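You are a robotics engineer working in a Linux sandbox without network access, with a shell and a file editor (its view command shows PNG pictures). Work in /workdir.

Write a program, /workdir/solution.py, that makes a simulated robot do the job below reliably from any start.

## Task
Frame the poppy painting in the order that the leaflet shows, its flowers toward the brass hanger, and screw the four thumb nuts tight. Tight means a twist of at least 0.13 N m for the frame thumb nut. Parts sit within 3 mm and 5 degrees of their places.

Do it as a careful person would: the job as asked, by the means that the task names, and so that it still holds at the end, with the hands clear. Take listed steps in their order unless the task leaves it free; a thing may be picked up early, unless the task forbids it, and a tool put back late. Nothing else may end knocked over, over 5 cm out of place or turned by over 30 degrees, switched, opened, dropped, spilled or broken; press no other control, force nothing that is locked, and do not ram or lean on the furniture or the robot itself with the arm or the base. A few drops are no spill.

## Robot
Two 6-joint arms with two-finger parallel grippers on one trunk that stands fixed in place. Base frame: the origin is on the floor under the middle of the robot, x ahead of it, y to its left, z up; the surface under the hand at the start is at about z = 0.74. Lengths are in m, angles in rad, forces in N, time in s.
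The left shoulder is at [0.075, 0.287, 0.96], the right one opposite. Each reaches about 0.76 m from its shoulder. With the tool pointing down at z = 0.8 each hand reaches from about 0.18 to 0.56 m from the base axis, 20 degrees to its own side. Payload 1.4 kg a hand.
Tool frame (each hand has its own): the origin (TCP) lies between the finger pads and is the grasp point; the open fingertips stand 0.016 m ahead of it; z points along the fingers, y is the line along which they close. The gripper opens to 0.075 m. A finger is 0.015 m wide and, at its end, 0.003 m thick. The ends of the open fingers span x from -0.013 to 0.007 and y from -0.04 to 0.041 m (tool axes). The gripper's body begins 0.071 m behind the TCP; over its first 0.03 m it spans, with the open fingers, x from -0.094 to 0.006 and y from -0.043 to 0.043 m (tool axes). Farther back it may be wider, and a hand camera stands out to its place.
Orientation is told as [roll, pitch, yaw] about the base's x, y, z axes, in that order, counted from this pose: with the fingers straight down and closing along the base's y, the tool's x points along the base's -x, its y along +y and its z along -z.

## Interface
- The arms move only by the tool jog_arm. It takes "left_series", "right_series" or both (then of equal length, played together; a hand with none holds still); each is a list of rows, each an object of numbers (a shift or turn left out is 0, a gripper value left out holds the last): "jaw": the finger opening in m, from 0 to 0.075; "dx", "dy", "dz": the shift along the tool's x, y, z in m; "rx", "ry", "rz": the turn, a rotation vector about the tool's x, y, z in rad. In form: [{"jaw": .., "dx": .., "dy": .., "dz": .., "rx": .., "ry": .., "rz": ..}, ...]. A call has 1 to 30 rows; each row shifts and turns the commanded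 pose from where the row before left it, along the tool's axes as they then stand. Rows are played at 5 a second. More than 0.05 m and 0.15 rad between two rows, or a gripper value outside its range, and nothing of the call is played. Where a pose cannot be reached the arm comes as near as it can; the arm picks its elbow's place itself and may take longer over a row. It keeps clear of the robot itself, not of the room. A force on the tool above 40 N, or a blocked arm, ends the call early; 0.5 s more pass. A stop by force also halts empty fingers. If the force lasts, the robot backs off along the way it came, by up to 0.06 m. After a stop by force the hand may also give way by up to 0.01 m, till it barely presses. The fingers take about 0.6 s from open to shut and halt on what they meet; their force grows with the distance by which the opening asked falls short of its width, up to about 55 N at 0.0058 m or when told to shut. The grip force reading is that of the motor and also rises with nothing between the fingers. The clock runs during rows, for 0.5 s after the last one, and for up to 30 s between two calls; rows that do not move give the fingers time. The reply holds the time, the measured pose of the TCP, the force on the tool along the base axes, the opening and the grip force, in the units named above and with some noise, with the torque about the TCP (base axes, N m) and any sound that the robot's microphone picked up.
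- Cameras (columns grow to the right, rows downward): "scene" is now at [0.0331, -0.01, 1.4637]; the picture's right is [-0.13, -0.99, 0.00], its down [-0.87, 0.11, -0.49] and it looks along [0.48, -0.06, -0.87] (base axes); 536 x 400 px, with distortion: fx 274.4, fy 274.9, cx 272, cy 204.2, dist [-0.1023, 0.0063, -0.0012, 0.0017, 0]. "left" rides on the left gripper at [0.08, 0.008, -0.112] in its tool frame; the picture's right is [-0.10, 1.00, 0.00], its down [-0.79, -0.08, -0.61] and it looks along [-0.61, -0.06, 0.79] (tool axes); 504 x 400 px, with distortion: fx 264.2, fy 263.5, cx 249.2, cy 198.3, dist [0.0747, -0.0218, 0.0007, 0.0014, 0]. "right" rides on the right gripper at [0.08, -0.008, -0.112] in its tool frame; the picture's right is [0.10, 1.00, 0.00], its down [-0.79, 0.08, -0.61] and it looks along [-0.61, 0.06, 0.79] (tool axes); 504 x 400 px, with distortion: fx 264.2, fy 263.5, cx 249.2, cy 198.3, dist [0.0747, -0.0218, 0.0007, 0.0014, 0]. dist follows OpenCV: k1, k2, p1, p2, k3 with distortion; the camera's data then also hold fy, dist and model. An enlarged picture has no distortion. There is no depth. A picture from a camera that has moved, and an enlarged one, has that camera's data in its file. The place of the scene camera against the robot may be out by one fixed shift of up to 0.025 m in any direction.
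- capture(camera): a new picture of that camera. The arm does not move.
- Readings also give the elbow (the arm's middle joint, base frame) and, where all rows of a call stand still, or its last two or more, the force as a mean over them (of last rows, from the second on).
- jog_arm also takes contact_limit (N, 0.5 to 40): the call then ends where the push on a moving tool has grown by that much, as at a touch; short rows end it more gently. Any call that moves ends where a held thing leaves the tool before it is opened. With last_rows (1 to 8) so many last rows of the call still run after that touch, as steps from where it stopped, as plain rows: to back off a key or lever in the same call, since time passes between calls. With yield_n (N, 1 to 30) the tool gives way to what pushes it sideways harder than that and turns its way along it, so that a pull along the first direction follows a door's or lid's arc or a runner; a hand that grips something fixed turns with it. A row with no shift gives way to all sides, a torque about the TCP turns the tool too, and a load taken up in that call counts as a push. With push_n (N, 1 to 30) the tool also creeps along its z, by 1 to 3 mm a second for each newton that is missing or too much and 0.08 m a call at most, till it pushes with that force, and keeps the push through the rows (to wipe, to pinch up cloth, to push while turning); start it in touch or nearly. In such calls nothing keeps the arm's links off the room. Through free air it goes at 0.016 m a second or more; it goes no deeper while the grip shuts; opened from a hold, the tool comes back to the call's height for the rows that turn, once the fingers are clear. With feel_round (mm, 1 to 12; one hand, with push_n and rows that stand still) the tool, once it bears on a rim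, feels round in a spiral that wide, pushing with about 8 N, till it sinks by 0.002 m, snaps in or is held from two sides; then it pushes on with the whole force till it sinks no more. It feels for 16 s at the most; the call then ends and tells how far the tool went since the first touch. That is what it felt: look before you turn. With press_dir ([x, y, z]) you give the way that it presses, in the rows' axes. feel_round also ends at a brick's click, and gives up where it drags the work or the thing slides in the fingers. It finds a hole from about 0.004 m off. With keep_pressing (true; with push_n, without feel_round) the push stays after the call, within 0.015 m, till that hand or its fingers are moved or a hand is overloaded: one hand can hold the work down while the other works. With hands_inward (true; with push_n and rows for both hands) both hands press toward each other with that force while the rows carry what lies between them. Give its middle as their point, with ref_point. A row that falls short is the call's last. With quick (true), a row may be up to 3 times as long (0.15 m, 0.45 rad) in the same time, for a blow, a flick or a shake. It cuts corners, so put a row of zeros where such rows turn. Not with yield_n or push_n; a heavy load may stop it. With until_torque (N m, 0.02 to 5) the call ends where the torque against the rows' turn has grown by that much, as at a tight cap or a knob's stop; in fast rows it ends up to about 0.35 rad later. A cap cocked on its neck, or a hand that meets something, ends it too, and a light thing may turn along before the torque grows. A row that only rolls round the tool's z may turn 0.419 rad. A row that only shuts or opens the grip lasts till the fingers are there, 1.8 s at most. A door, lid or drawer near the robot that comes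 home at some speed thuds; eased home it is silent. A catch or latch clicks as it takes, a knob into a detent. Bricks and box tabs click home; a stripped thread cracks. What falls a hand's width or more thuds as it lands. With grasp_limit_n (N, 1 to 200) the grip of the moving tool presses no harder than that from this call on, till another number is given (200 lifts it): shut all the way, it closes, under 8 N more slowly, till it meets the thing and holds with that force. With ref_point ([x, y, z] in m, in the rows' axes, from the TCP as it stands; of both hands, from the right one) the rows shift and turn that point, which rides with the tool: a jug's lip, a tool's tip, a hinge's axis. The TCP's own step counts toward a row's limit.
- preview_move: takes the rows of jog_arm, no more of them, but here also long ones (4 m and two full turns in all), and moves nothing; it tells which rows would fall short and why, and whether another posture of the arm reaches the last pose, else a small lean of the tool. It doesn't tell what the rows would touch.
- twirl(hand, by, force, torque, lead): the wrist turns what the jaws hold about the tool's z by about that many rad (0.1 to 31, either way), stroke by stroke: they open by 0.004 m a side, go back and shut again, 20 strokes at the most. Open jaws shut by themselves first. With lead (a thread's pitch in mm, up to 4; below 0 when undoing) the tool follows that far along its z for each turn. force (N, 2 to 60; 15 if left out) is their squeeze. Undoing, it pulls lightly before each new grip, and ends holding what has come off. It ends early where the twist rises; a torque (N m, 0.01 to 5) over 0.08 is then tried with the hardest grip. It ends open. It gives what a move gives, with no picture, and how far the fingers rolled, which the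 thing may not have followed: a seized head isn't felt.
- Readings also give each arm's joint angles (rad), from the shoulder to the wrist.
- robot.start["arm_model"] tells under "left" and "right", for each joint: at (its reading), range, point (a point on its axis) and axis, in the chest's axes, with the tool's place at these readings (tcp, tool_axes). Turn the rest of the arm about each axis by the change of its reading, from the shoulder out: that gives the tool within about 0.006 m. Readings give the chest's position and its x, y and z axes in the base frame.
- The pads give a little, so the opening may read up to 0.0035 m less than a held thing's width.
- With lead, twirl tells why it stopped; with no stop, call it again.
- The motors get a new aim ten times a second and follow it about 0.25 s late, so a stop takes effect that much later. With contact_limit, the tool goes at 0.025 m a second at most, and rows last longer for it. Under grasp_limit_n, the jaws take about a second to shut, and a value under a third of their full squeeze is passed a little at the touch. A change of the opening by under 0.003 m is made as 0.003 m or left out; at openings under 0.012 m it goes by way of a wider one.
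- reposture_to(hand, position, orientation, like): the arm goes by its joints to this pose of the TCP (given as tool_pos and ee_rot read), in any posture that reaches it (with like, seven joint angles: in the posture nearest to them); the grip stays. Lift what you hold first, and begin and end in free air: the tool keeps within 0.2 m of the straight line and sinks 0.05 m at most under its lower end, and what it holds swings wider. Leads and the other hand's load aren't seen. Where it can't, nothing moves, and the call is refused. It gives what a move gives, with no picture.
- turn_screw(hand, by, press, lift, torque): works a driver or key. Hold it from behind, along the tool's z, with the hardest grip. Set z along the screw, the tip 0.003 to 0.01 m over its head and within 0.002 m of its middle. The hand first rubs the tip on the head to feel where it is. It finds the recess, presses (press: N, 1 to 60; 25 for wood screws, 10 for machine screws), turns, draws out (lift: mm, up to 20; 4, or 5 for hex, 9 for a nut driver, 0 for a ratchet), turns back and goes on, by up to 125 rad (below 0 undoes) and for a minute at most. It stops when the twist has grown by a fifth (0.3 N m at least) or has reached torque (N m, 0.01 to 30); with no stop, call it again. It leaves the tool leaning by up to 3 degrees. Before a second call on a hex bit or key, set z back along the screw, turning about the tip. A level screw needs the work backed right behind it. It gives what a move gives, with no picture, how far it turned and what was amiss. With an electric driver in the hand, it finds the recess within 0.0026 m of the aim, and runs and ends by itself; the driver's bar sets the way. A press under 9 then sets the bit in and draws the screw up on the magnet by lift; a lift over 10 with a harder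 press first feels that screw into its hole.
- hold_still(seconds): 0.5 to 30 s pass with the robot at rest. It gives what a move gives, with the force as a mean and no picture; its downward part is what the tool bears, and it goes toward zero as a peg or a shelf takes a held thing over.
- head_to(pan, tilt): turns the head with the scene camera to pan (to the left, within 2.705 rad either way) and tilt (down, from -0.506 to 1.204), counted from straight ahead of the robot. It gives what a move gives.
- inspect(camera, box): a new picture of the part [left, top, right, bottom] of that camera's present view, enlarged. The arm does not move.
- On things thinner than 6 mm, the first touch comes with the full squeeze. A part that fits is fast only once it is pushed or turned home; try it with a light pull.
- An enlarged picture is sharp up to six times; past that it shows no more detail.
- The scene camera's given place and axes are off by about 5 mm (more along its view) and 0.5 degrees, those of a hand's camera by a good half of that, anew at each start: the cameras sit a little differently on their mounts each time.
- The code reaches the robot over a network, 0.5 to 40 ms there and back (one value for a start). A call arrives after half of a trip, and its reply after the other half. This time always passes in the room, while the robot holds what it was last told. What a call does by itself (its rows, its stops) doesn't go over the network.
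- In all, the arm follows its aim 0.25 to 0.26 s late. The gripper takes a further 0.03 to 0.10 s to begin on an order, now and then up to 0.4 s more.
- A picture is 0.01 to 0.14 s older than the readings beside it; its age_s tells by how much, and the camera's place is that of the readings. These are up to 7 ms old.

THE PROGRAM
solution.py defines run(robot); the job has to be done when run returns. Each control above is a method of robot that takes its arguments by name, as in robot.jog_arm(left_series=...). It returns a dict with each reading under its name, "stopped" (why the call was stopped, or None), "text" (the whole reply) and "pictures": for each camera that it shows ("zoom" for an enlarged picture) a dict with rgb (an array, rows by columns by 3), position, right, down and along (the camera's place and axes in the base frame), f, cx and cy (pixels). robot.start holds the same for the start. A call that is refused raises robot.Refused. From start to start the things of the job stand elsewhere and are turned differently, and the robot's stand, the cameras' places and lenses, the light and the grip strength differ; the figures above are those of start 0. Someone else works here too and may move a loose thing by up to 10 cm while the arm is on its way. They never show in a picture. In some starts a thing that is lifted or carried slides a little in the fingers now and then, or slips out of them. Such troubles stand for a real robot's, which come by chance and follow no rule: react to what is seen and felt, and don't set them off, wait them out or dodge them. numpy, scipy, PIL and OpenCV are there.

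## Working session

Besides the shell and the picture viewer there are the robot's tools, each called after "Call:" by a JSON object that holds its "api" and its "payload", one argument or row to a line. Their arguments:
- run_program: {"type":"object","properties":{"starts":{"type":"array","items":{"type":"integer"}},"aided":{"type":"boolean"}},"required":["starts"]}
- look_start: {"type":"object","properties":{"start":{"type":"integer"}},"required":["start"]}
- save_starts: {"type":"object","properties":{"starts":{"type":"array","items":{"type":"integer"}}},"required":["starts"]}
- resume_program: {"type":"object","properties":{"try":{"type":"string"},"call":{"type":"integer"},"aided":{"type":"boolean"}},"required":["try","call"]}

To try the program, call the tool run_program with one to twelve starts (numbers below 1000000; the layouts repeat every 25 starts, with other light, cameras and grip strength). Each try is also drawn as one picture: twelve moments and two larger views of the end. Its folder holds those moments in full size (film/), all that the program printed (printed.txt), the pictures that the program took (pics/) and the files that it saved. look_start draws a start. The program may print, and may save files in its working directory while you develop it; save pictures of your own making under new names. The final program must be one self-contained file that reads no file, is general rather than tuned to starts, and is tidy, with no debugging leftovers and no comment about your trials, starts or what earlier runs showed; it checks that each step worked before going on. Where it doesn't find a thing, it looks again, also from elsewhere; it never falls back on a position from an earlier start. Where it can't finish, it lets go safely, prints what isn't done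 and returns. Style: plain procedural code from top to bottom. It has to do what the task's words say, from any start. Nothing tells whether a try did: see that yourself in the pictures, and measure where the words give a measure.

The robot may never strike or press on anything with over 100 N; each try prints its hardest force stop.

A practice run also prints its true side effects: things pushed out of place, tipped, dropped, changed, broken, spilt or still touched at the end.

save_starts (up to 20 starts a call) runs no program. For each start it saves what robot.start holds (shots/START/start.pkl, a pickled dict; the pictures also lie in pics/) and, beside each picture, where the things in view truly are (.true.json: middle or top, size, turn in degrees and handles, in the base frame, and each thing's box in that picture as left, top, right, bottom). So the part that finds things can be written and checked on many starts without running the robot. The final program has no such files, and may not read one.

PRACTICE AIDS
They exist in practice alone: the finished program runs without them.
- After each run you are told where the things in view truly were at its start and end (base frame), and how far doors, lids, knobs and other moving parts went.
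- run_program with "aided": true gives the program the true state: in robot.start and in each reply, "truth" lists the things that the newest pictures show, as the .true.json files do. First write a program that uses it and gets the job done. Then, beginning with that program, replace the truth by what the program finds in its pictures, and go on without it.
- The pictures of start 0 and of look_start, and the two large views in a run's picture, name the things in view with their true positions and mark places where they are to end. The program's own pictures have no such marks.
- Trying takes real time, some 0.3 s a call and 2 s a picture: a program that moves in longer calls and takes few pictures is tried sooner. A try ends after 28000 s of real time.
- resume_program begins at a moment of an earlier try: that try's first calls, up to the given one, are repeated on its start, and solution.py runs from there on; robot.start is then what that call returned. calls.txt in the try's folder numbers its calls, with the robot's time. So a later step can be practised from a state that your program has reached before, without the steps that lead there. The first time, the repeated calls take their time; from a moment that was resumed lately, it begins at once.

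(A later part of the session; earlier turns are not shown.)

View /tmp/a.png

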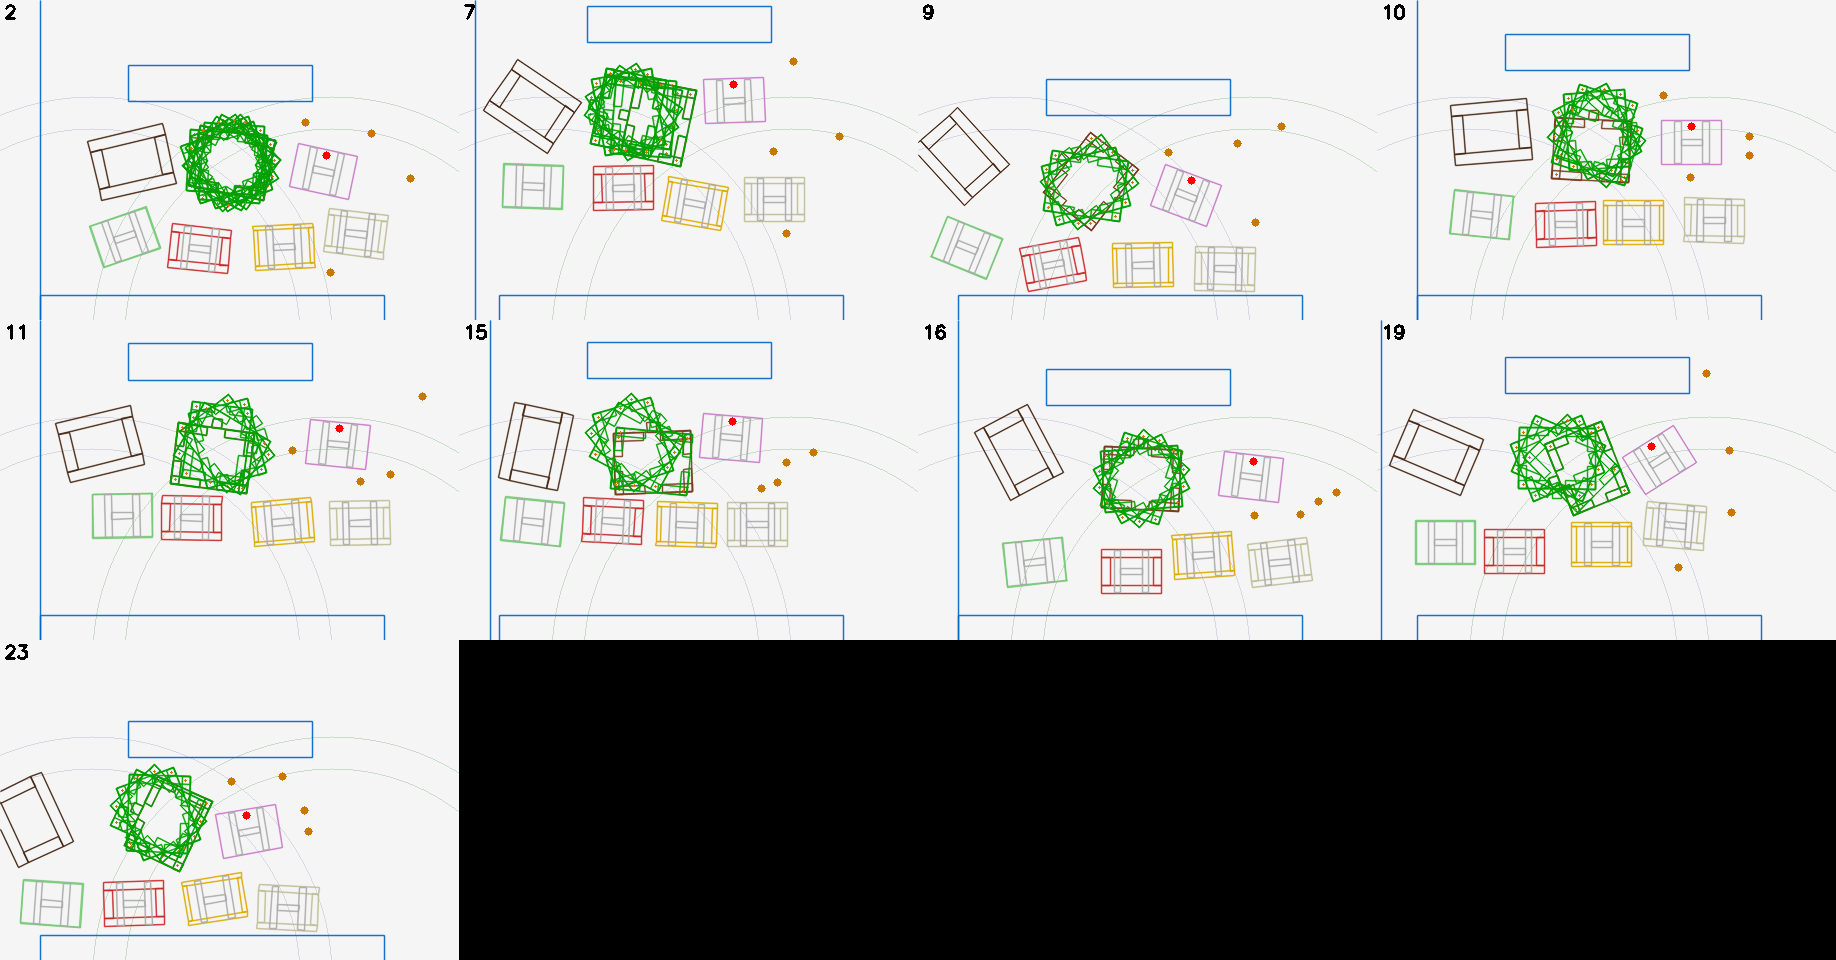

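```bash
cd /workdir/dev && wc -l *.py mk.sh && cat mk.sh && cat geo.py kin.py
```

```text
   147 act.py
    71 aided.py
   340 ctl.py
    24 dbg.py
    17 draw.py
    34 exp1.py
    22 exp10.py
    16 exp11.py
    18 exp12.py
    32 exp13.py
    11 exp14.py
    12 exp15.py
    18 exp16.py
    20 exp17.py
    16 exp18.py
    16 exp19.py
    18 exp2.py
    22 exp20.py
    27 exp21.py
     8 exp22.py
    44 exp3.py
    25 exp4.py
     9 exp5.py
    27 exp6.py
     7 exp7.py
    33 exp8.py
    23 exp9.py
   187 find.py
    92 geo.py
    75 kin.py
   296 lay.py
     9 layouts.py
    63 lib0.py
   147 nut.py
    44 p1.py
    21 p10.py
     7 p2.py
    17 p3.py
     6 p4.py
     6 p5.py
     6 p6.py
    20 p7.py
    11 p8.py
     7 p9.py
   199 plan.py
    77 shove.py
    15 show.py
    11 t1.py
    27 t10.py
    12 t11.py
    25 t12.py
    13 t13.py
    27 t14.py
     7 t15.py
    21 t16.py
    19 t17.py
    66 t2.py
    51 t3.py
    25 t4.py
    15 t5.py
    19 t6.py
    34 t7.py
    25 t8.py
    12 t9.py
    52 trail.py
    31 util.py
   387 vis.py
     2 mk.sh
  3243 total
#!/bin/bash
cd /workdir/dev; for f in "$@"; do cat $f.py; done > ../solution.py; python3 -m py_compile ../solution.py
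import functools
import itertools
from types import SimpleNamespace

import cv2
import numpy as np
from scipy import sparse
from scipy.optimize import least_squares
from scipy.sparse.csgraph import dijkstra
from scipy.spatial.transform import Rotation

# ---------------------------------------------------------------- geometry

UP = np.array([0.0, 0.0, 1.0])
DOWN = np.diag([-1.0, 1.0, -1.0])
TABLE = 0.74
norm = np.linalg.norm


def turn(vector):
    return Rotation.from_rotvec(np.array(vector, float)).as_matrix()


def turn_of(R):
    return Rotation.from_matrix(R).as_rotvec()


def rx(a):
    return turn([a, 0, 0])


def ry(a):
    return turn([0, a, 0])


def rz(a):
    return turn([0, 0, a])


def wrap(a, period=2 * np.pi):
    return (a + period / 2) % period - period / 2


def pose(p=(0, 0, 0), R=np.eye(3)):
    T = np.zeros(np.broadcast_shapes(np.shape(p)[:-1], np.shape(R)[:-2]) + (4, 4))
    T[..., :3, :3], T[..., :3, 3], T[..., 3, 3] = R, p, 1
    return T


def inv(T):
    return np.linalg.inv(T)


def apply(T, X):
    return np.asarray(X, float) @ T[:3, :3].T + T[:3, 3]


def shifted(T, d):
    return pose(T[..., :3, 3] + d, T[..., :3, :3])


def about(point, R, d=0.0):
    """The motion that turns by R about a point and shifts by d."""
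    point = np.asarray(point, float)
    return pose(point - R @ point + d, R)


def gap(A, B):
    """Shift and turn, in base axes, that lead from pose A to pose B."""
    return np.r_[B[:3, 3] - A[:3, 3], turn_of(B[:3, :3] @ A[:3, :3].T)]


def blend(A, B, s):
    d = gap(A, B) * s
    return pose(A[:3, 3] + d[:3], turn(d[3:]) @ A[:3, :3])


def yaw_of(T):
    return np.arctan2(T[1, 0], T[0, 0])


def tilt_of(T):
    return np.arccos(np.clip(T[2, 2], -1, 1))


def flat(x, y, z, yaw):
    return pose([x, y, z], rz(yaw))


def ramp(value, low, high):
    return np.clip((value - low) / (high - low), 0, 1).astype(np.float32)


# ---------------------------------------------------------------- the arms

SIDE = {'left': 1.0, 'right': -1.0}
LIMITS = np.array([[-2.583, 3.019], [-1.535, 2.059], [0.035, 3.054], [-1.535, 1.535], [0.035, 3.106], [-2.059, 2.059]])
UPPER, FORE, FORE_BEND = 0.264, np.hypot(0.06, 0.245), np.arctan2(0.06, 0.245)
WRIST_TO_TCP = np.array([0.044, 0.0, 0.1663])


def shoulder(hand):
    return np.array([0.06, 0.3 * SIDE[hand], 0.96])


def spin(axis, a):
    """Turns about one of the axes, for an angle or an array of angles."""
    i, j = (axis + 1) % 3, (axis + 2) % 3
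    R = np.zeros(np.shape(a) + (3, 3))
    R[..., axis, axis] = 1
    R[..., i, i] = R[..., j, j] = np.cos(a)
    R[..., j, i] = np.sin(a)
    R[..., i, j] = -R[..., j, i]
    return R


def chain(hand, q):
    """The tool's pose, and a point and the axis of each joint."""
    m = -SIDE[hand]
    R = spin(2, m * q[0])
    points, axes = [shoulder(hand)], [m * UP]
    p = points[0] + 0.02 * R[:, 0]
    for angle, link in zip(q[1:4], ([0, 0, UPPER], [-0.06, 0, 0.245], [0, 0, 0.074])):
        points.append(p)
        axes.append(R[:, 1])
        R = R @ spin(1, angle)
        p = p + R @ link
    axes.append(m * R[:, 0])
    R = R @ spin(0, m * (q[4] - np.pi / 2)) @ spin(2, m * q[5])
    return pose(p + R @ WRIST_TO_TCP, R), np.array(points + [p, p]), np.array(axes + [m * R[:, 2]])


def forward(hand, q):
    return chain(hand, q)[0]


def jacobian(hand, q):
    T, points, axes = chain(hand, q)
    return np.vstack([np.cross(axes, T[:3, 3] - points).T, axes.T])


def inverse(hand, T):
    """Joint angles for one or many tool poses, and how far they stay from the limits (below 0: out of reach)."""
    m = -SIDE[hand]
    x, y, z = np.moveaxis(T[..., :3, 3] - T[..., :3, :3] @ WRIST_TO_TCP - shoulder(hand), -1, 0)
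    swing = np.arctan2(y, x)
    L = spin(2, -swing) @ T[..., :3, :3]
    side = np.arccos(np.clip(m * L[..., 1, 2], -1, 1))
    pitch = np.arctan2(L[..., 0, 2], L[..., 2, 2]) % (2 * np.pi)
    rest = spin(0, m * (np.pi / 2 - side)) @ spin(1, -pitch) @ L
    u, w = np.hypot(x, y) - 0.02 - 0.074 * np.sin(pitch), z - 0.074 * np.cos(pitch)
    d = np.hypot(u, w)
    elbow = np.arccos(np.clip((d * d - UPPER ** 2 - FORE ** 2) / (2 * UPPER * FORE), -1, 1))
    lean = np.arctan2(u, w) - np.arctan2(FORE * np.sin(elbow), UPPER + FORE * np.cos(elbow))
    q = np.stack([m * swing, lean, elbow + FORE_BEND, pitch - lean - elbow - FORE_BEND, side,
                  m * np.arctan2(rest[..., 1, 0], rest[..., 0, 0])], -1)
    return q, np.minimum(np.minimum(q - LIMITS[:, 0], LIMITS[:, 1] - q).min(-1), 10 * (UPPER + FORE - d))


def tool_axes(heading, lean, roll=0.0):
    """Fingers that lean from straight down toward a heading; with no roll they close on a level line."""
    return spin(2, heading) @ spin(1, -lean) @ DOWN @ spin(2, roll)


def read_pose(reply, hand):
    return pose(reply[hand + '_tool_pos'], Rotation.from_euler('xyz', reply[hand + '_ee_rot']).as_matrix() @ DOWN)
```

```bash
cd /workdir/dev && cat vis.py
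```

```text
# ---------------------------------------------------------------- the parts
# Each part has x along its long side and its origin in the middle of its underside.

COLOURS = {
    'table': (165, 148, 104), 'board': (152, 112, 58), 'walnut': (88, 54, 37), 'red': (170, 48, 40),
    'cream': (205, 197, 165), 'gilt': (188, 138, 28), 'rail': (175, 130, 80), 'brass': (172, 122, 28),
    'glass': (88, 132, 102), 'hole': (45, 32, 14), 'unsure': (165, 148, 104)}
PAINT = {name: i for i, name in enumerate(COLOURS)}
LOG_COLOUR = np.log(np.array(list(COLOURS.values()), float))

SHEET_X, SHEET_Y = 0.075, 0.055
FRAME_X, FRAME_Y, FRAME_H = 0.096, 0.076, 0.012
WINDOW_X, WINDOW_Y = 0.068, 0.048
FLOOR_H, WALL_H, WALL_W, GAP_X, GAP_Y = 0.008, 0.023, 0.02, 0.022, 0.019
STUD_X, STUD_Y, STUD_R, STUD_H = 0.085, 0.065, 0.0025, 0.045
REST_H = 0.014
NUT_R, NUT_H, COLLAR_H, HOLE_R = 0.011, 0.013, 0.003, 0.0029
BORDER = {'red': (0.021, 0.020), 'cream': (0.017, 0.016), 'gilt': (0.011, 0.011)}
THICK = {'painting': 0.003, 'red': 0.003, 'cream': 0.003, 'gilt': 0.003, 'pane': 0.002}
CORNERS = [(1, 1), (-1, 1), (-1, -1), (1, -1)]
SQUARE = np.array([[i, j, 0.0] for i, j in CORNERS])


def block(x0, x1, y0, y1, z0, z1, top, side=None):
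    return [min(x0, x1), min(y0, y1), z0, max(x0, x1), max(y0, y1), z1, PAINT[top], PAINT[side or top]]


def ring(a, b, c, d, h, top, side=None):
    return ([block(-a, a, s * d, s * b, 0, h, top, side) for s in (1, -1)]
            + [block(s * c, s * a, -d, d, 0, h, top, side) for s in (1, -1)])


def shape_of(kind):
    """Blocks and upright rods (x, y, radius, foot, top, paint) that make up a part."""
    blocks, rods = [], []
    if kind == 'back':
        blocks = [block(-FRAME_X, FRAME_X, -FRAME_Y, FRAME_Y, 0, FLOOR_H, 'board', 'unsure'),
                  block(-0.012, 0.012, FRAME_Y, FRAME_Y + 0.024, 0, 0.002, 'unsure')]
        for i, j in CORNERS:
            blocks.append(block(i * GAP_X, i * FRAME_X, j * (FRAME_Y - WALL_W), j * FRAME_Y, FLOOR_H, WALL_H, 'walnut'))
            blocks.append(block(i * (FRAME_X - WALL_W), i * FRAME_X, j * GAP_Y, j * FRAME_Y, FLOOR_H, WALL_H, 'walnut'))
            rods.append([i * STUD_X, j * STUD_Y, STUD_R, WALL_H, STUD_H - 0.0018, PAINT['brass']])
    elif kind == 'frame':
        blocks = ring(FRAME_X, FRAME_Y, WINDOW_X, WINDOW_Y, FRAME_H, 'walnut')
    elif kind == 'painting':
        blocks = [block(-SHEET_X, SHEET_X, -SHEET_Y, SHEET_Y, 0, THICK[kind], 'cream', 'table')]
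    elif kind == 'pane':
        blocks = ring(SHEET_X, SHEET_Y, SHEET_X - 0.0015, SHEET_Y - 0.0015, THICK[kind], 'glass')
    elif kind in BORDER:
        blocks = ring(SHEET_X, SHEET_Y, SHEET_X - BORDER[kind][0], SHEET_Y - BORDER[kind][1], THICK[kind], kind,
                      'table')
    elif kind == 'rest':
        blocks = [block(s * 0.027, s * 0.043, -0.053, 0.053, 0, REST_H, 'rail') for s in (1, -1)]
        blocks.append(block(-0.027, 0.027, -0.008, 0.008, 0, 0.006, 'rail'))
    elif kind == 'nut':
        rods = [[0, 0, NUT_R, COLLAR_H, NUT_H, PAINT['brass']], [0, 0, 0.0075, 0, COLLAR_H, PAINT['unsure']]]
    return np.array(blocks).reshape(-1, 8), np.array(rods).reshape(-1, 6)


def part(kind, T):
    """A part at a pose. Its filling is what lies in it: that hides things, but its outline is not looked for."""
    blocks, rods = shape_of(kind)
    return {'kind': kind, 'T': T, 'blocks': blocks, 'rods': rods, 'filling': []}


def box(T, *sides):
    return dict(part('box', T), blocks=np.array([block(*sides, 'unsure')]))


# ---------------------------------------------------------------- pictures

GAMMA = 2.2


def view_of(picture):
    """A picture with its camera's pose as a matrix."""
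    axes = np.column_stack([picture['right'], picture['down'], picture['along']])
    return {'rgb': np.asarray(picture['rgb'], np.float32), 'T': pose(picture['position'], turn(turn_of(axes))),
            'f': np.array([picture['f'], picture.get('fy', picture['f'])]),
            'c': np.array([picture['cx'], picture['cy']]), 'dist': picture.get('dist'), 'blind': None}


def bend(view, xy):
    if view['dist'] is None:
        return xy
    k1, k2, p1, p2, k3 = view['dist']
    x, y = xy[..., 0], xy[..., 1]
    r = np.minimum(x * x + y * y, 2.2)
    s = 1 + k1 * r + k2 * r * r + k3 * r ** 3
    return np.stack([x * s + 2 * p1 * x * y + p2 * (r + 2 * x * x), y * s + p1 * (r + 2 * y * y) + 2 * p2 * x * y], -1)


def project(view, X):
    d = apply(inv(view['T']), X)
    return bend(view, d[..., :2] / np.maximum(d[..., 2:], 1e-3)) * view['f'] + view['c']


def rays(view, uv):
    seen = (np.asarray(uv, float) - view['c']) / view['f']
    xy = seen
    for _ in range(0 if view['dist'] is None else 10):
        xy = xy + seen - bend(view, xy)
    d = np.concatenate([xy, np.ones_like(xy[..., :1])], -1) @ view['T'][:3, :3].T
    return d / norm(d, axis=-1, keepdims=True)


def on_level(view, uv, z):
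    d, eye = rays(view, uv), view['T'][:3, 3]
    return eye + d * ((z - eye[2]) / d[..., 2:])


def in_view(view, uv, margin=0):
    size = np.array(view['rgb'].shape[1::-1])
    return ((uv >= margin) & (uv <= size - 1 - margin)).all(-1)


def sample(image, uv):
    maps = np.asarray(uv, np.float32).reshape(uv.shape[0], -1, 2)
    out = cv2.remap(image, maps, None, cv2.INTER_LINEAR, borderMode=cv2.BORDER_REPLICATE)
    return out.reshape(uv.shape[:-1] + image.shape[2:])


def trace(things, eye, d):
    """Distance and paint of the first surface along each ray."""
    far = np.where(d[:, 2] < -1e-6, (TABLE - eye[2]) / np.minimum(d[:, 2], -1e-6), 9.0)
    paint = np.full(len(d), PAINT['table'])
    for thing in things:
        o, v = apply(inv(thing['T']), eye), d @ thing['T'][:3, :3] + 1e-12
        for b in list(thing['blocks']) + thing['filling']:
            t0, t1 = (b[:3] - o) / v, (b[3:6] - o) / v
            enter = np.minimum(t0, t1)
            t = enter.max(1)
            hit = (t <= np.maximum(t0, t1).min(1)) & (t > 0) & (t < far)
            far = np.where(hit, t, far)
            paint = np.where(hit, np.where(enter.argmax(1) == 2, b[6], b[7]), paint)
        for x, y, r, z0, z1, colour in thing['rods']:
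            a, e = (v[:, :2] ** 2).sum(1), o[:2] - [x, y]
            mid = -(v[:, :2] @ e) / a
            square = mid ** 2 - (e @ e - r * r) / a
            half = np.sqrt(np.maximum(square, 0))
            t0, t1 = (z0 - o[2]) / v[:, 2], (z1 - o[2]) / v[:, 2]
            t = np.maximum(mid - half, np.minimum(t0, t1))
            hit = (square > 0) & (t <= np.minimum(mid + half, np.maximum(t0, t1))) & (t > 0) & (t < far)
            far, paint = np.where(hit, t, far), np.where(hit, colour, paint)
    return far, paint.astype(int)


def edge_points(thing, eye, step):
    """Points on all edges of a part, and the edges' directions, in the part's own axes."""
    points, along = [], []

    def line(a, b):
        n = max(1, int(norm(b - a) / step))
        points.append(a + (b - a) * ((np.arange(n) + 0.5) / n)[:, None])
        along.append(np.tile((b - a) / norm(b - a), (n, 1)))

    for b in thing['blocks']:
        for k in range(3):
            if b[3 + k] - b[k] < 0.004:
                continue
            for i in (0, 3):
                for j in (0, 3):
                    a = b[:3].copy()
                    a[(k + 1) % 3], a[(k + 2) % 3] = b[(k + 1) % 3 + i], b[(k + 2) % 3 + j]
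                    line(a, a + np.eye(3)[k] * (b[3 + k] - b[k]))
    o = apply(inv(thing['T']), eye)
    for x, y, r, z0, z1, _ in thing['rods']:
        a = np.linspace(0, 2 * np.pi, max(12, int(4 * np.pi * r / step)), endpoint=False)
        for z in (z0, z1) if z1 - z0 > 0.001 else (z1,):
            points.append(np.column_stack([x + r * np.cos(a), y + r * np.sin(a), z + 0 * a]))
            along.append(np.column_stack([-np.sin(a), np.cos(a), 0 * a]))
        reach = np.hypot(o[0] - x, o[1] - y)
        if z1 - z0 > 0.001 and reach > r:
            for s in (1, -1):
                a = np.arctan2(o[1] - y, o[0] - x) + s * np.arccos(r / reach)
                foot = np.array([x + r * np.cos(a), y + r * np.sin(a), z0])
                line(foot, foot + UP * (z1 - z0))
    return np.vstack(points), np.vstack(along)


def outline(view, movers, others, spacing=5.0):
    """The visible edges between unlike colours: points, picture normals and expected colour steps."""
    eye = view['T'][:3, 3]
    X, tangent = [], []
    for thing in movers:
        step = spacing * max(norm(thing['T'][:3, 3] - eye), 0.1) / view['f'][0]
        points, along = edge_points(thing, eye, max(step, 0.0008))
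        X.append(apply(thing['T'], points))
        tangent.append(along @ thing['T'][:3, :3].T)
    X, tangent = np.vstack(X), np.vstack(tangent)
    uv = project(view, X)
    t = project(view, X + 1e-4 * tangent) - uv
    depth = (X - eye) @ view['T'][:3, 2]
    keep = in_view(view, uv, -25) & (depth > 0.03) & (norm(t, axis=1) * depth > 0.3e-4 * view['f'][0])
    X, uv, t, depth = X[keep], uv[keep], t[keep], depth[keep]
    n = t[:, ::-1] * [1, -1] / norm(t, axis=1, keepdims=True)
    things, distance = movers + others, norm(X - eye, axis=1)
    far0, paint0 = trace(things, eye, rays(view, uv - 0.15 * n))
    far1, paint1 = trace(things, eye, rays(view, uv + 0.15 * n))
    step = LOG_COLOUR[paint1] - LOG_COLOUR[paint0]
    keep = (np.abs(np.minimum(far0, far1) - distance) < 0.001 + depth / view['f'][0]) & (norm(step, axis=1) > 0.3)
    keep &= (paint0 != PAINT['unsure']) & (paint1 != PAINT['unsure'])
    return X[keep], n[keep], step[keep]


def likeness(change, step):
    """How well changes of log colour match the expected steps. Shadows count little at coloured edges."""
    hue = norm(step - step.mean(-1, keepdims=True), axis=-1, keepdims=True)
    drop = np.where(hue > 0.6 * np.abs(step.sum(-1, keepdims=True)) / 3 ** 0.5, 0.85, 0.0)
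    step, change = step - drop * step.mean(-1, keepdims=True), change - drop * change.mean(-1, keepdims=True)
    size = norm(step, axis=-1)
    signal = (change * step).sum(-1) / size
    stray = np.sqrt(np.maximum((change ** 2).sum(-1) - signal ** 2, 0))
    return np.clip((signal - stray) / np.minimum(size, 1.0), 0, None)


def find_edges(view, X, n, step, reach):
    """Offset of the best matching edge from each point, its strength, and whether the point can be seen."""
    offsets = np.arange(-reach - 3, reach + 4)
    line = project(view, X)[:, None] + offsets[:, None] * n[:, None]
    side = n[:, None, ::-1] * [1, -1]
    colour = sum(sample(view['rgb'], line + k * side) for k in (-1, 0, 1)) / 3 + 4
    usable = in_view(view, line, 1)
    if view['blind'] is not None:
        usable &= sample(view['blind'], line) < 0.1
    usable = usable[:, 5:-1] & usable[:, 1:-5] & usable[:, 3:-3]
    wide = likeness(np.log(colour[:, 5:-1] / colour[:, 1:-5]), step[:, None]) * usable
    narrow = likeness(np.log(colour[:, 4:-2] / colour[:, 2:-4]), step[:, None])
    offsets = offsets[3:-3]
    best = (np.minimum(wide, 0.8) * np.sqrt(narrow) * np.exp(-0.7 * (offsets / reach) ** 2)).argmax(1)
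    rows = np.arange(len(X))
    light = (colour[rows[:, None], best[:, None] + np.arange(7)] / 100) ** GAMMA
    rise = np.diff(light, axis=1)
    whole = rise[:, 1:5].sum(1)
    weights = np.maximum(np.einsum('nkc,nc->nk', rise, whole), 0) * [0.3, 1, 1, 1, 1, 0.3]
    weights = (weights / (weights.max(1, keepdims=True) + 1e-12)) ** 2 + 1e-9
    found = offsets[best] + weights @ (np.arange(6) - 2.5) / weights.sum(1)
    return found, wide[rows, best], usable[:, reach]


def pixel_slopes(view, X, n):
    """How each point's picture moves along its normal when the point shifts."""
    uv = project(view, X)
    return np.column_stack([((project(view, X + 1e-5 * e) - uv) * n).sum(1) / 1e-5 for e in np.eye(3)])


def align(views, movers, others, pivot, spread, reaches=(8, 5, 3, 2, 2)):
    """The rigid motion about a pivot that lays the movers' outline on the pictures.

    spread gives how far each of the six parts of the motion may be expected to go. Returns the motion,
    the share of the outline that was found, the number of points found and the motion's covariance.
    """
    prior = np.diag(1 / np.asarray(spread, float) ** 2) if np.ndim(spread) == 1 else np.linalg.inv(spread)
    x, share, count, information = np.zeros(6), 0.0, 0, prior
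    for reach in reaches:
        motion = about(pivot, turn(x[3:]), x[:3])
        moved = [dict(thing, T=motion @ thing['T']) for thing in movers]
        J, offset, weight, seen, scale = [], [], [], [], []
        for view in views:
            X, n, step = outline(view, moved, others)
            if len(X):
                found, strength, usable = find_edges(view, X, n, step, reach)
                g = pixel_slopes(view, X, n)
                J.append(np.hstack([g, np.cross(X - pivot - x[:3], g)]))
                offset.append(found)
                weight.append(np.minimum(strength, 0.7) / 0.7 * (strength > 0.2))
                seen.append(usable)
                scale.append(np.full(len(X), max(1.0, view['f'][0] / 900)))
        if not J:
            break
        J, offset, weight, seen, scale = map(np.concatenate, (J, offset, weight, seen, scale))
        dx = np.zeros(6)
        for width in (reach, 0.6 * reach, 0.4 * reach, 0.3 * reach, 0.3 * reach):
            w = weight / (1 + ((offset - J @ dx) / (width * scale)) ** 2) ** 2 / scale ** 2
            information = J.T @ (J * w[:, None]) + prior
            dx = np.linalg.solve(information, J.T @ (w * offset) - prior @ x)
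        good = (weight > 0) & (np.abs(offset - J @ dx) < 0.9 * scale)
        share, count = (good & seen).sum() / max(seen.sum(), 1), int(good.sum())
        x = np.r_[x[:3] + dx[:3], turn_of(turn(dx[3:]) @ turn(x[3:]))]
    return about(pivot, turn(x[3:]), x[:3]), share, count, np.linalg.inv(information)


def best_motion(view, movers, others, pivot, motions, blur):
    """Out of many rigid motions (rows of shift and turn), the one whose outline fits the picture best."""
    X, n, step = outline(view, movers, others)
    if len(X) < 8:
        return np.eye(4), 0.0
    pick = np.unique(np.linspace(0, len(X) - 1, 220).astype(int))
    X, n, step = X[pick] - pivot, n[pick], step[pick]
    image = np.log(cv2.GaussianBlur(view['rgb'], (0, 0), blur / 2) + 4)
    scores = []
    for chunk in np.array_split(motions, len(motions) // 1500 + 1):
        R = Rotation.from_rotvec(chunk[:, 3:]).as_matrix()
        uv = project(view, X @ R.transpose(0, 2, 1) + pivot + chunk[:, None, :3])
        change = sample(image, uv + blur * n) - sample(image, uv - blur * n)
        strength = np.minimum(likeness(change, step) / 0.7, 1) * in_view(view, uv)
        if view['blind'] is not None:
            strength *= sample(view['blind'], uv + blur * n) + sample(view['blind'], uv - blur * n) < 0.5
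        scores.append(strength.mean(1))
    scores = np.concatenate(scores)
    best = motions[scores.argmax()]
    return about(pivot, turn(best[3:]), best[:3]), scores.max()


def lattice(*spans):
    """All combinations of six (extent, step) ranges."""
    axes = [np.arange(-int(extent / step), int(extent / step) + 1) * step for extent, step in spans]
    return np.stack(np.meshgrid(*axes, indexing='ij'), -1).reshape(-1, len(spans))


def find_disc(view, T, radius, reach):
    """The middle of a disc that differs from what lies round it, sought in the level plane of T, and its contrast."""
    step, half = radius / 14, int((reach + 1.5 * radius) / radius * 14)
    a, b = np.meshgrid(*[np.arange(-half, half + 1) * step] * 2)
    image = np.log(sample(view['rgb'], project(view, apply(T, np.stack([a, b, 0 * a], -1)))) + 6)
    i, j = np.meshgrid(*[np.arange(-18, 19)] * 2)
    r, sector = np.hypot(i, j) - 14, (np.arctan2(j, i) % (2 * np.pi) / (np.pi / 4)).astype(int)
    band = -r * np.exp(-r * r / 3.0)
    steps = []
    for k in range(8):
        inside, outside = np.maximum(band, 0) * (sector == k), np.maximum(-band, 0) * (sector == k)
        steps.append(norm(cv2.filter2D(image, -1, inside / inside.sum() - outside / outside.sum()), axis=2))
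    score = np.sqrt(steps).mean(0) ** 2 * (np.hypot(a, b) <= reach)
    peak = np.maximum(score - 0.85 * score.max(), 0)
    k = np.unravel_index(score.argmax(), score.shape)
    peak *= np.hypot(a - a[k], b - b[k]) < 4 * step
    return apply(T, [(peak * a).sum() / peak.sum(), (peak * b).sum() / peak.sum(), 0]), score.max()


def find_brass(view, top, reach):
    """The middle of the most nut-like patch of brass, sought in the level plane through top."""
    half = int((reach + 0.018) / 0.0005)
    a, b = np.mgrid[-half:half + 1, -half:half + 1] * 0.0005
    r, g, blue = np.moveaxis(np.log(sample(view['rgb'], project(view, top + np.dstack([a, b, 0 * a]))) + 6), -1, 0)
    brass = g - blue - np.maximum(r - g - 0.4, 0)
    radius = np.hypot(*np.mgrid[-36:37, -36:37]) * 0.0005
    inside, outside = radius < NUT_R, (radius > NUT_R + 0.002) & (radius < 0.018)
    score = cv2.filter2D(brass, -1, inside / inside.sum() - outside / outside.sum()) - (np.hypot(a, b) > reach)
    k = np.unravel_index(score.argmax(), score.shape)
    return top + [a[k], b[k], 0]


def find_pin(view, foot, radius, height, reach):
    """The level shift of a brass pin with a chamfered tip from where it is expected, and how clearly it shows."""
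    a = np.linspace(0, 2 * np.pi, 24)
    circle = np.column_stack([np.cos(a), np.sin(a), 0 * a])
    top = project(view, foot + height * UP)
    size = np.ptp(project(view, foot + radius * circle)[:, 0])
    half = int(3 * size)

    def shape(wider, low):
        rings = [(radius + wider, low), (radius + wider, height - 0.0018), (radius - 0.0009 + wider, height + wider / 2)]
        uv = np.vstack([project(view, foot + r * circle + z * UP) for r, z in rings]) - top + half
        mask = np.zeros((2 * half + 1,) * 2, np.uint8)
        return cv2.fillConvexPoly(mask, cv2.convexHull((uv * 16).astype(np.int32)), 255, cv2.LINE_AA, 4) / 255

    inside = shape(0, 0.4 * height)
    outside = np.maximum(shape(0.0012, 0.5 * height) - shape(0, -height), 0)
    colour = np.clip(view['rgb'], 0, 255).astype(np.uint8)
    change = np.log(colour + 6.0) - np.log(cv2.medianBlur(colour, 2 * int(2 * size) + 1) + 6.0)
    brassy = np.clip(np.maximum(change[..., 0], 0) + np.maximum(change[..., 0] - change[..., 2], 0), 0, 0.7) / 0.7
    fit = cv2.filter2D(brassy, -1, inside / inside.sum() - outside / outside.sum())
    shifts = lattice((reach, 0.0001), (reach, 0.0001), (0, 1))
    score = sample(fit.astype(np.float32), project(view, foot + height * UP + shifts))
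    return shifts[score.argmax()], score.max()


def find_nut(view, top, reach):
    """The middle of a nut's top, from its hole and, for the distance, the width of its rim; and how clearly it shows."""
    eye = view['T'][:3, 3]
    hole, contrast = find_disc(view, pose(top), HOLE_R, reach)
    a = np.linspace(0, 2 * np.pi, 360, endpoint=False)
    spokes = np.column_stack([np.cos(a), np.sin(a), 0 * a]) @ rz(np.arctan2(*(hole - eye)[1::-1])).T
    r = np.arange(0.008, 0.014, 0.00005)
    image = np.log(sample(view['rgb'], project(view, hole + r[:, None, None] * spokes)) + 25)
    edge, r = norm(image[4:] - image[:-4], axis=2), r[2:-2]
    edge /= edge.max(0) + 0.08
    waves = np.column_stack([a * 0 + 1, np.cos(a), np.sin(a), 1 + np.cos(2 * a), np.sin(2 * a)])
    rim = np.full(len(a), r[np.convolve((edge ** 2).mean(1), np.hanning(25), 'same').argmax()])
    for width in (0.0012, 0.0008, 0.0008):
        near = edge ** 4 * (np.abs(r[:, None] - rim) < width) + 1e-9
        weight = np.minimum(near.max(0) ** 0.25, 0.6)
        fit = np.linalg.lstsq(waves * weight[:, None], r @ near / near.sum(0) * weight, rcond=None)[0]
        rim = waves @ fit
    middle = hole + fit[1] * spokes[0] + fit[2] * spokes[90]
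    return eye + (middle - eye) * NUT_R / fit[0], min(contrast, 1.0) * (weight > 0.45).mean()
```

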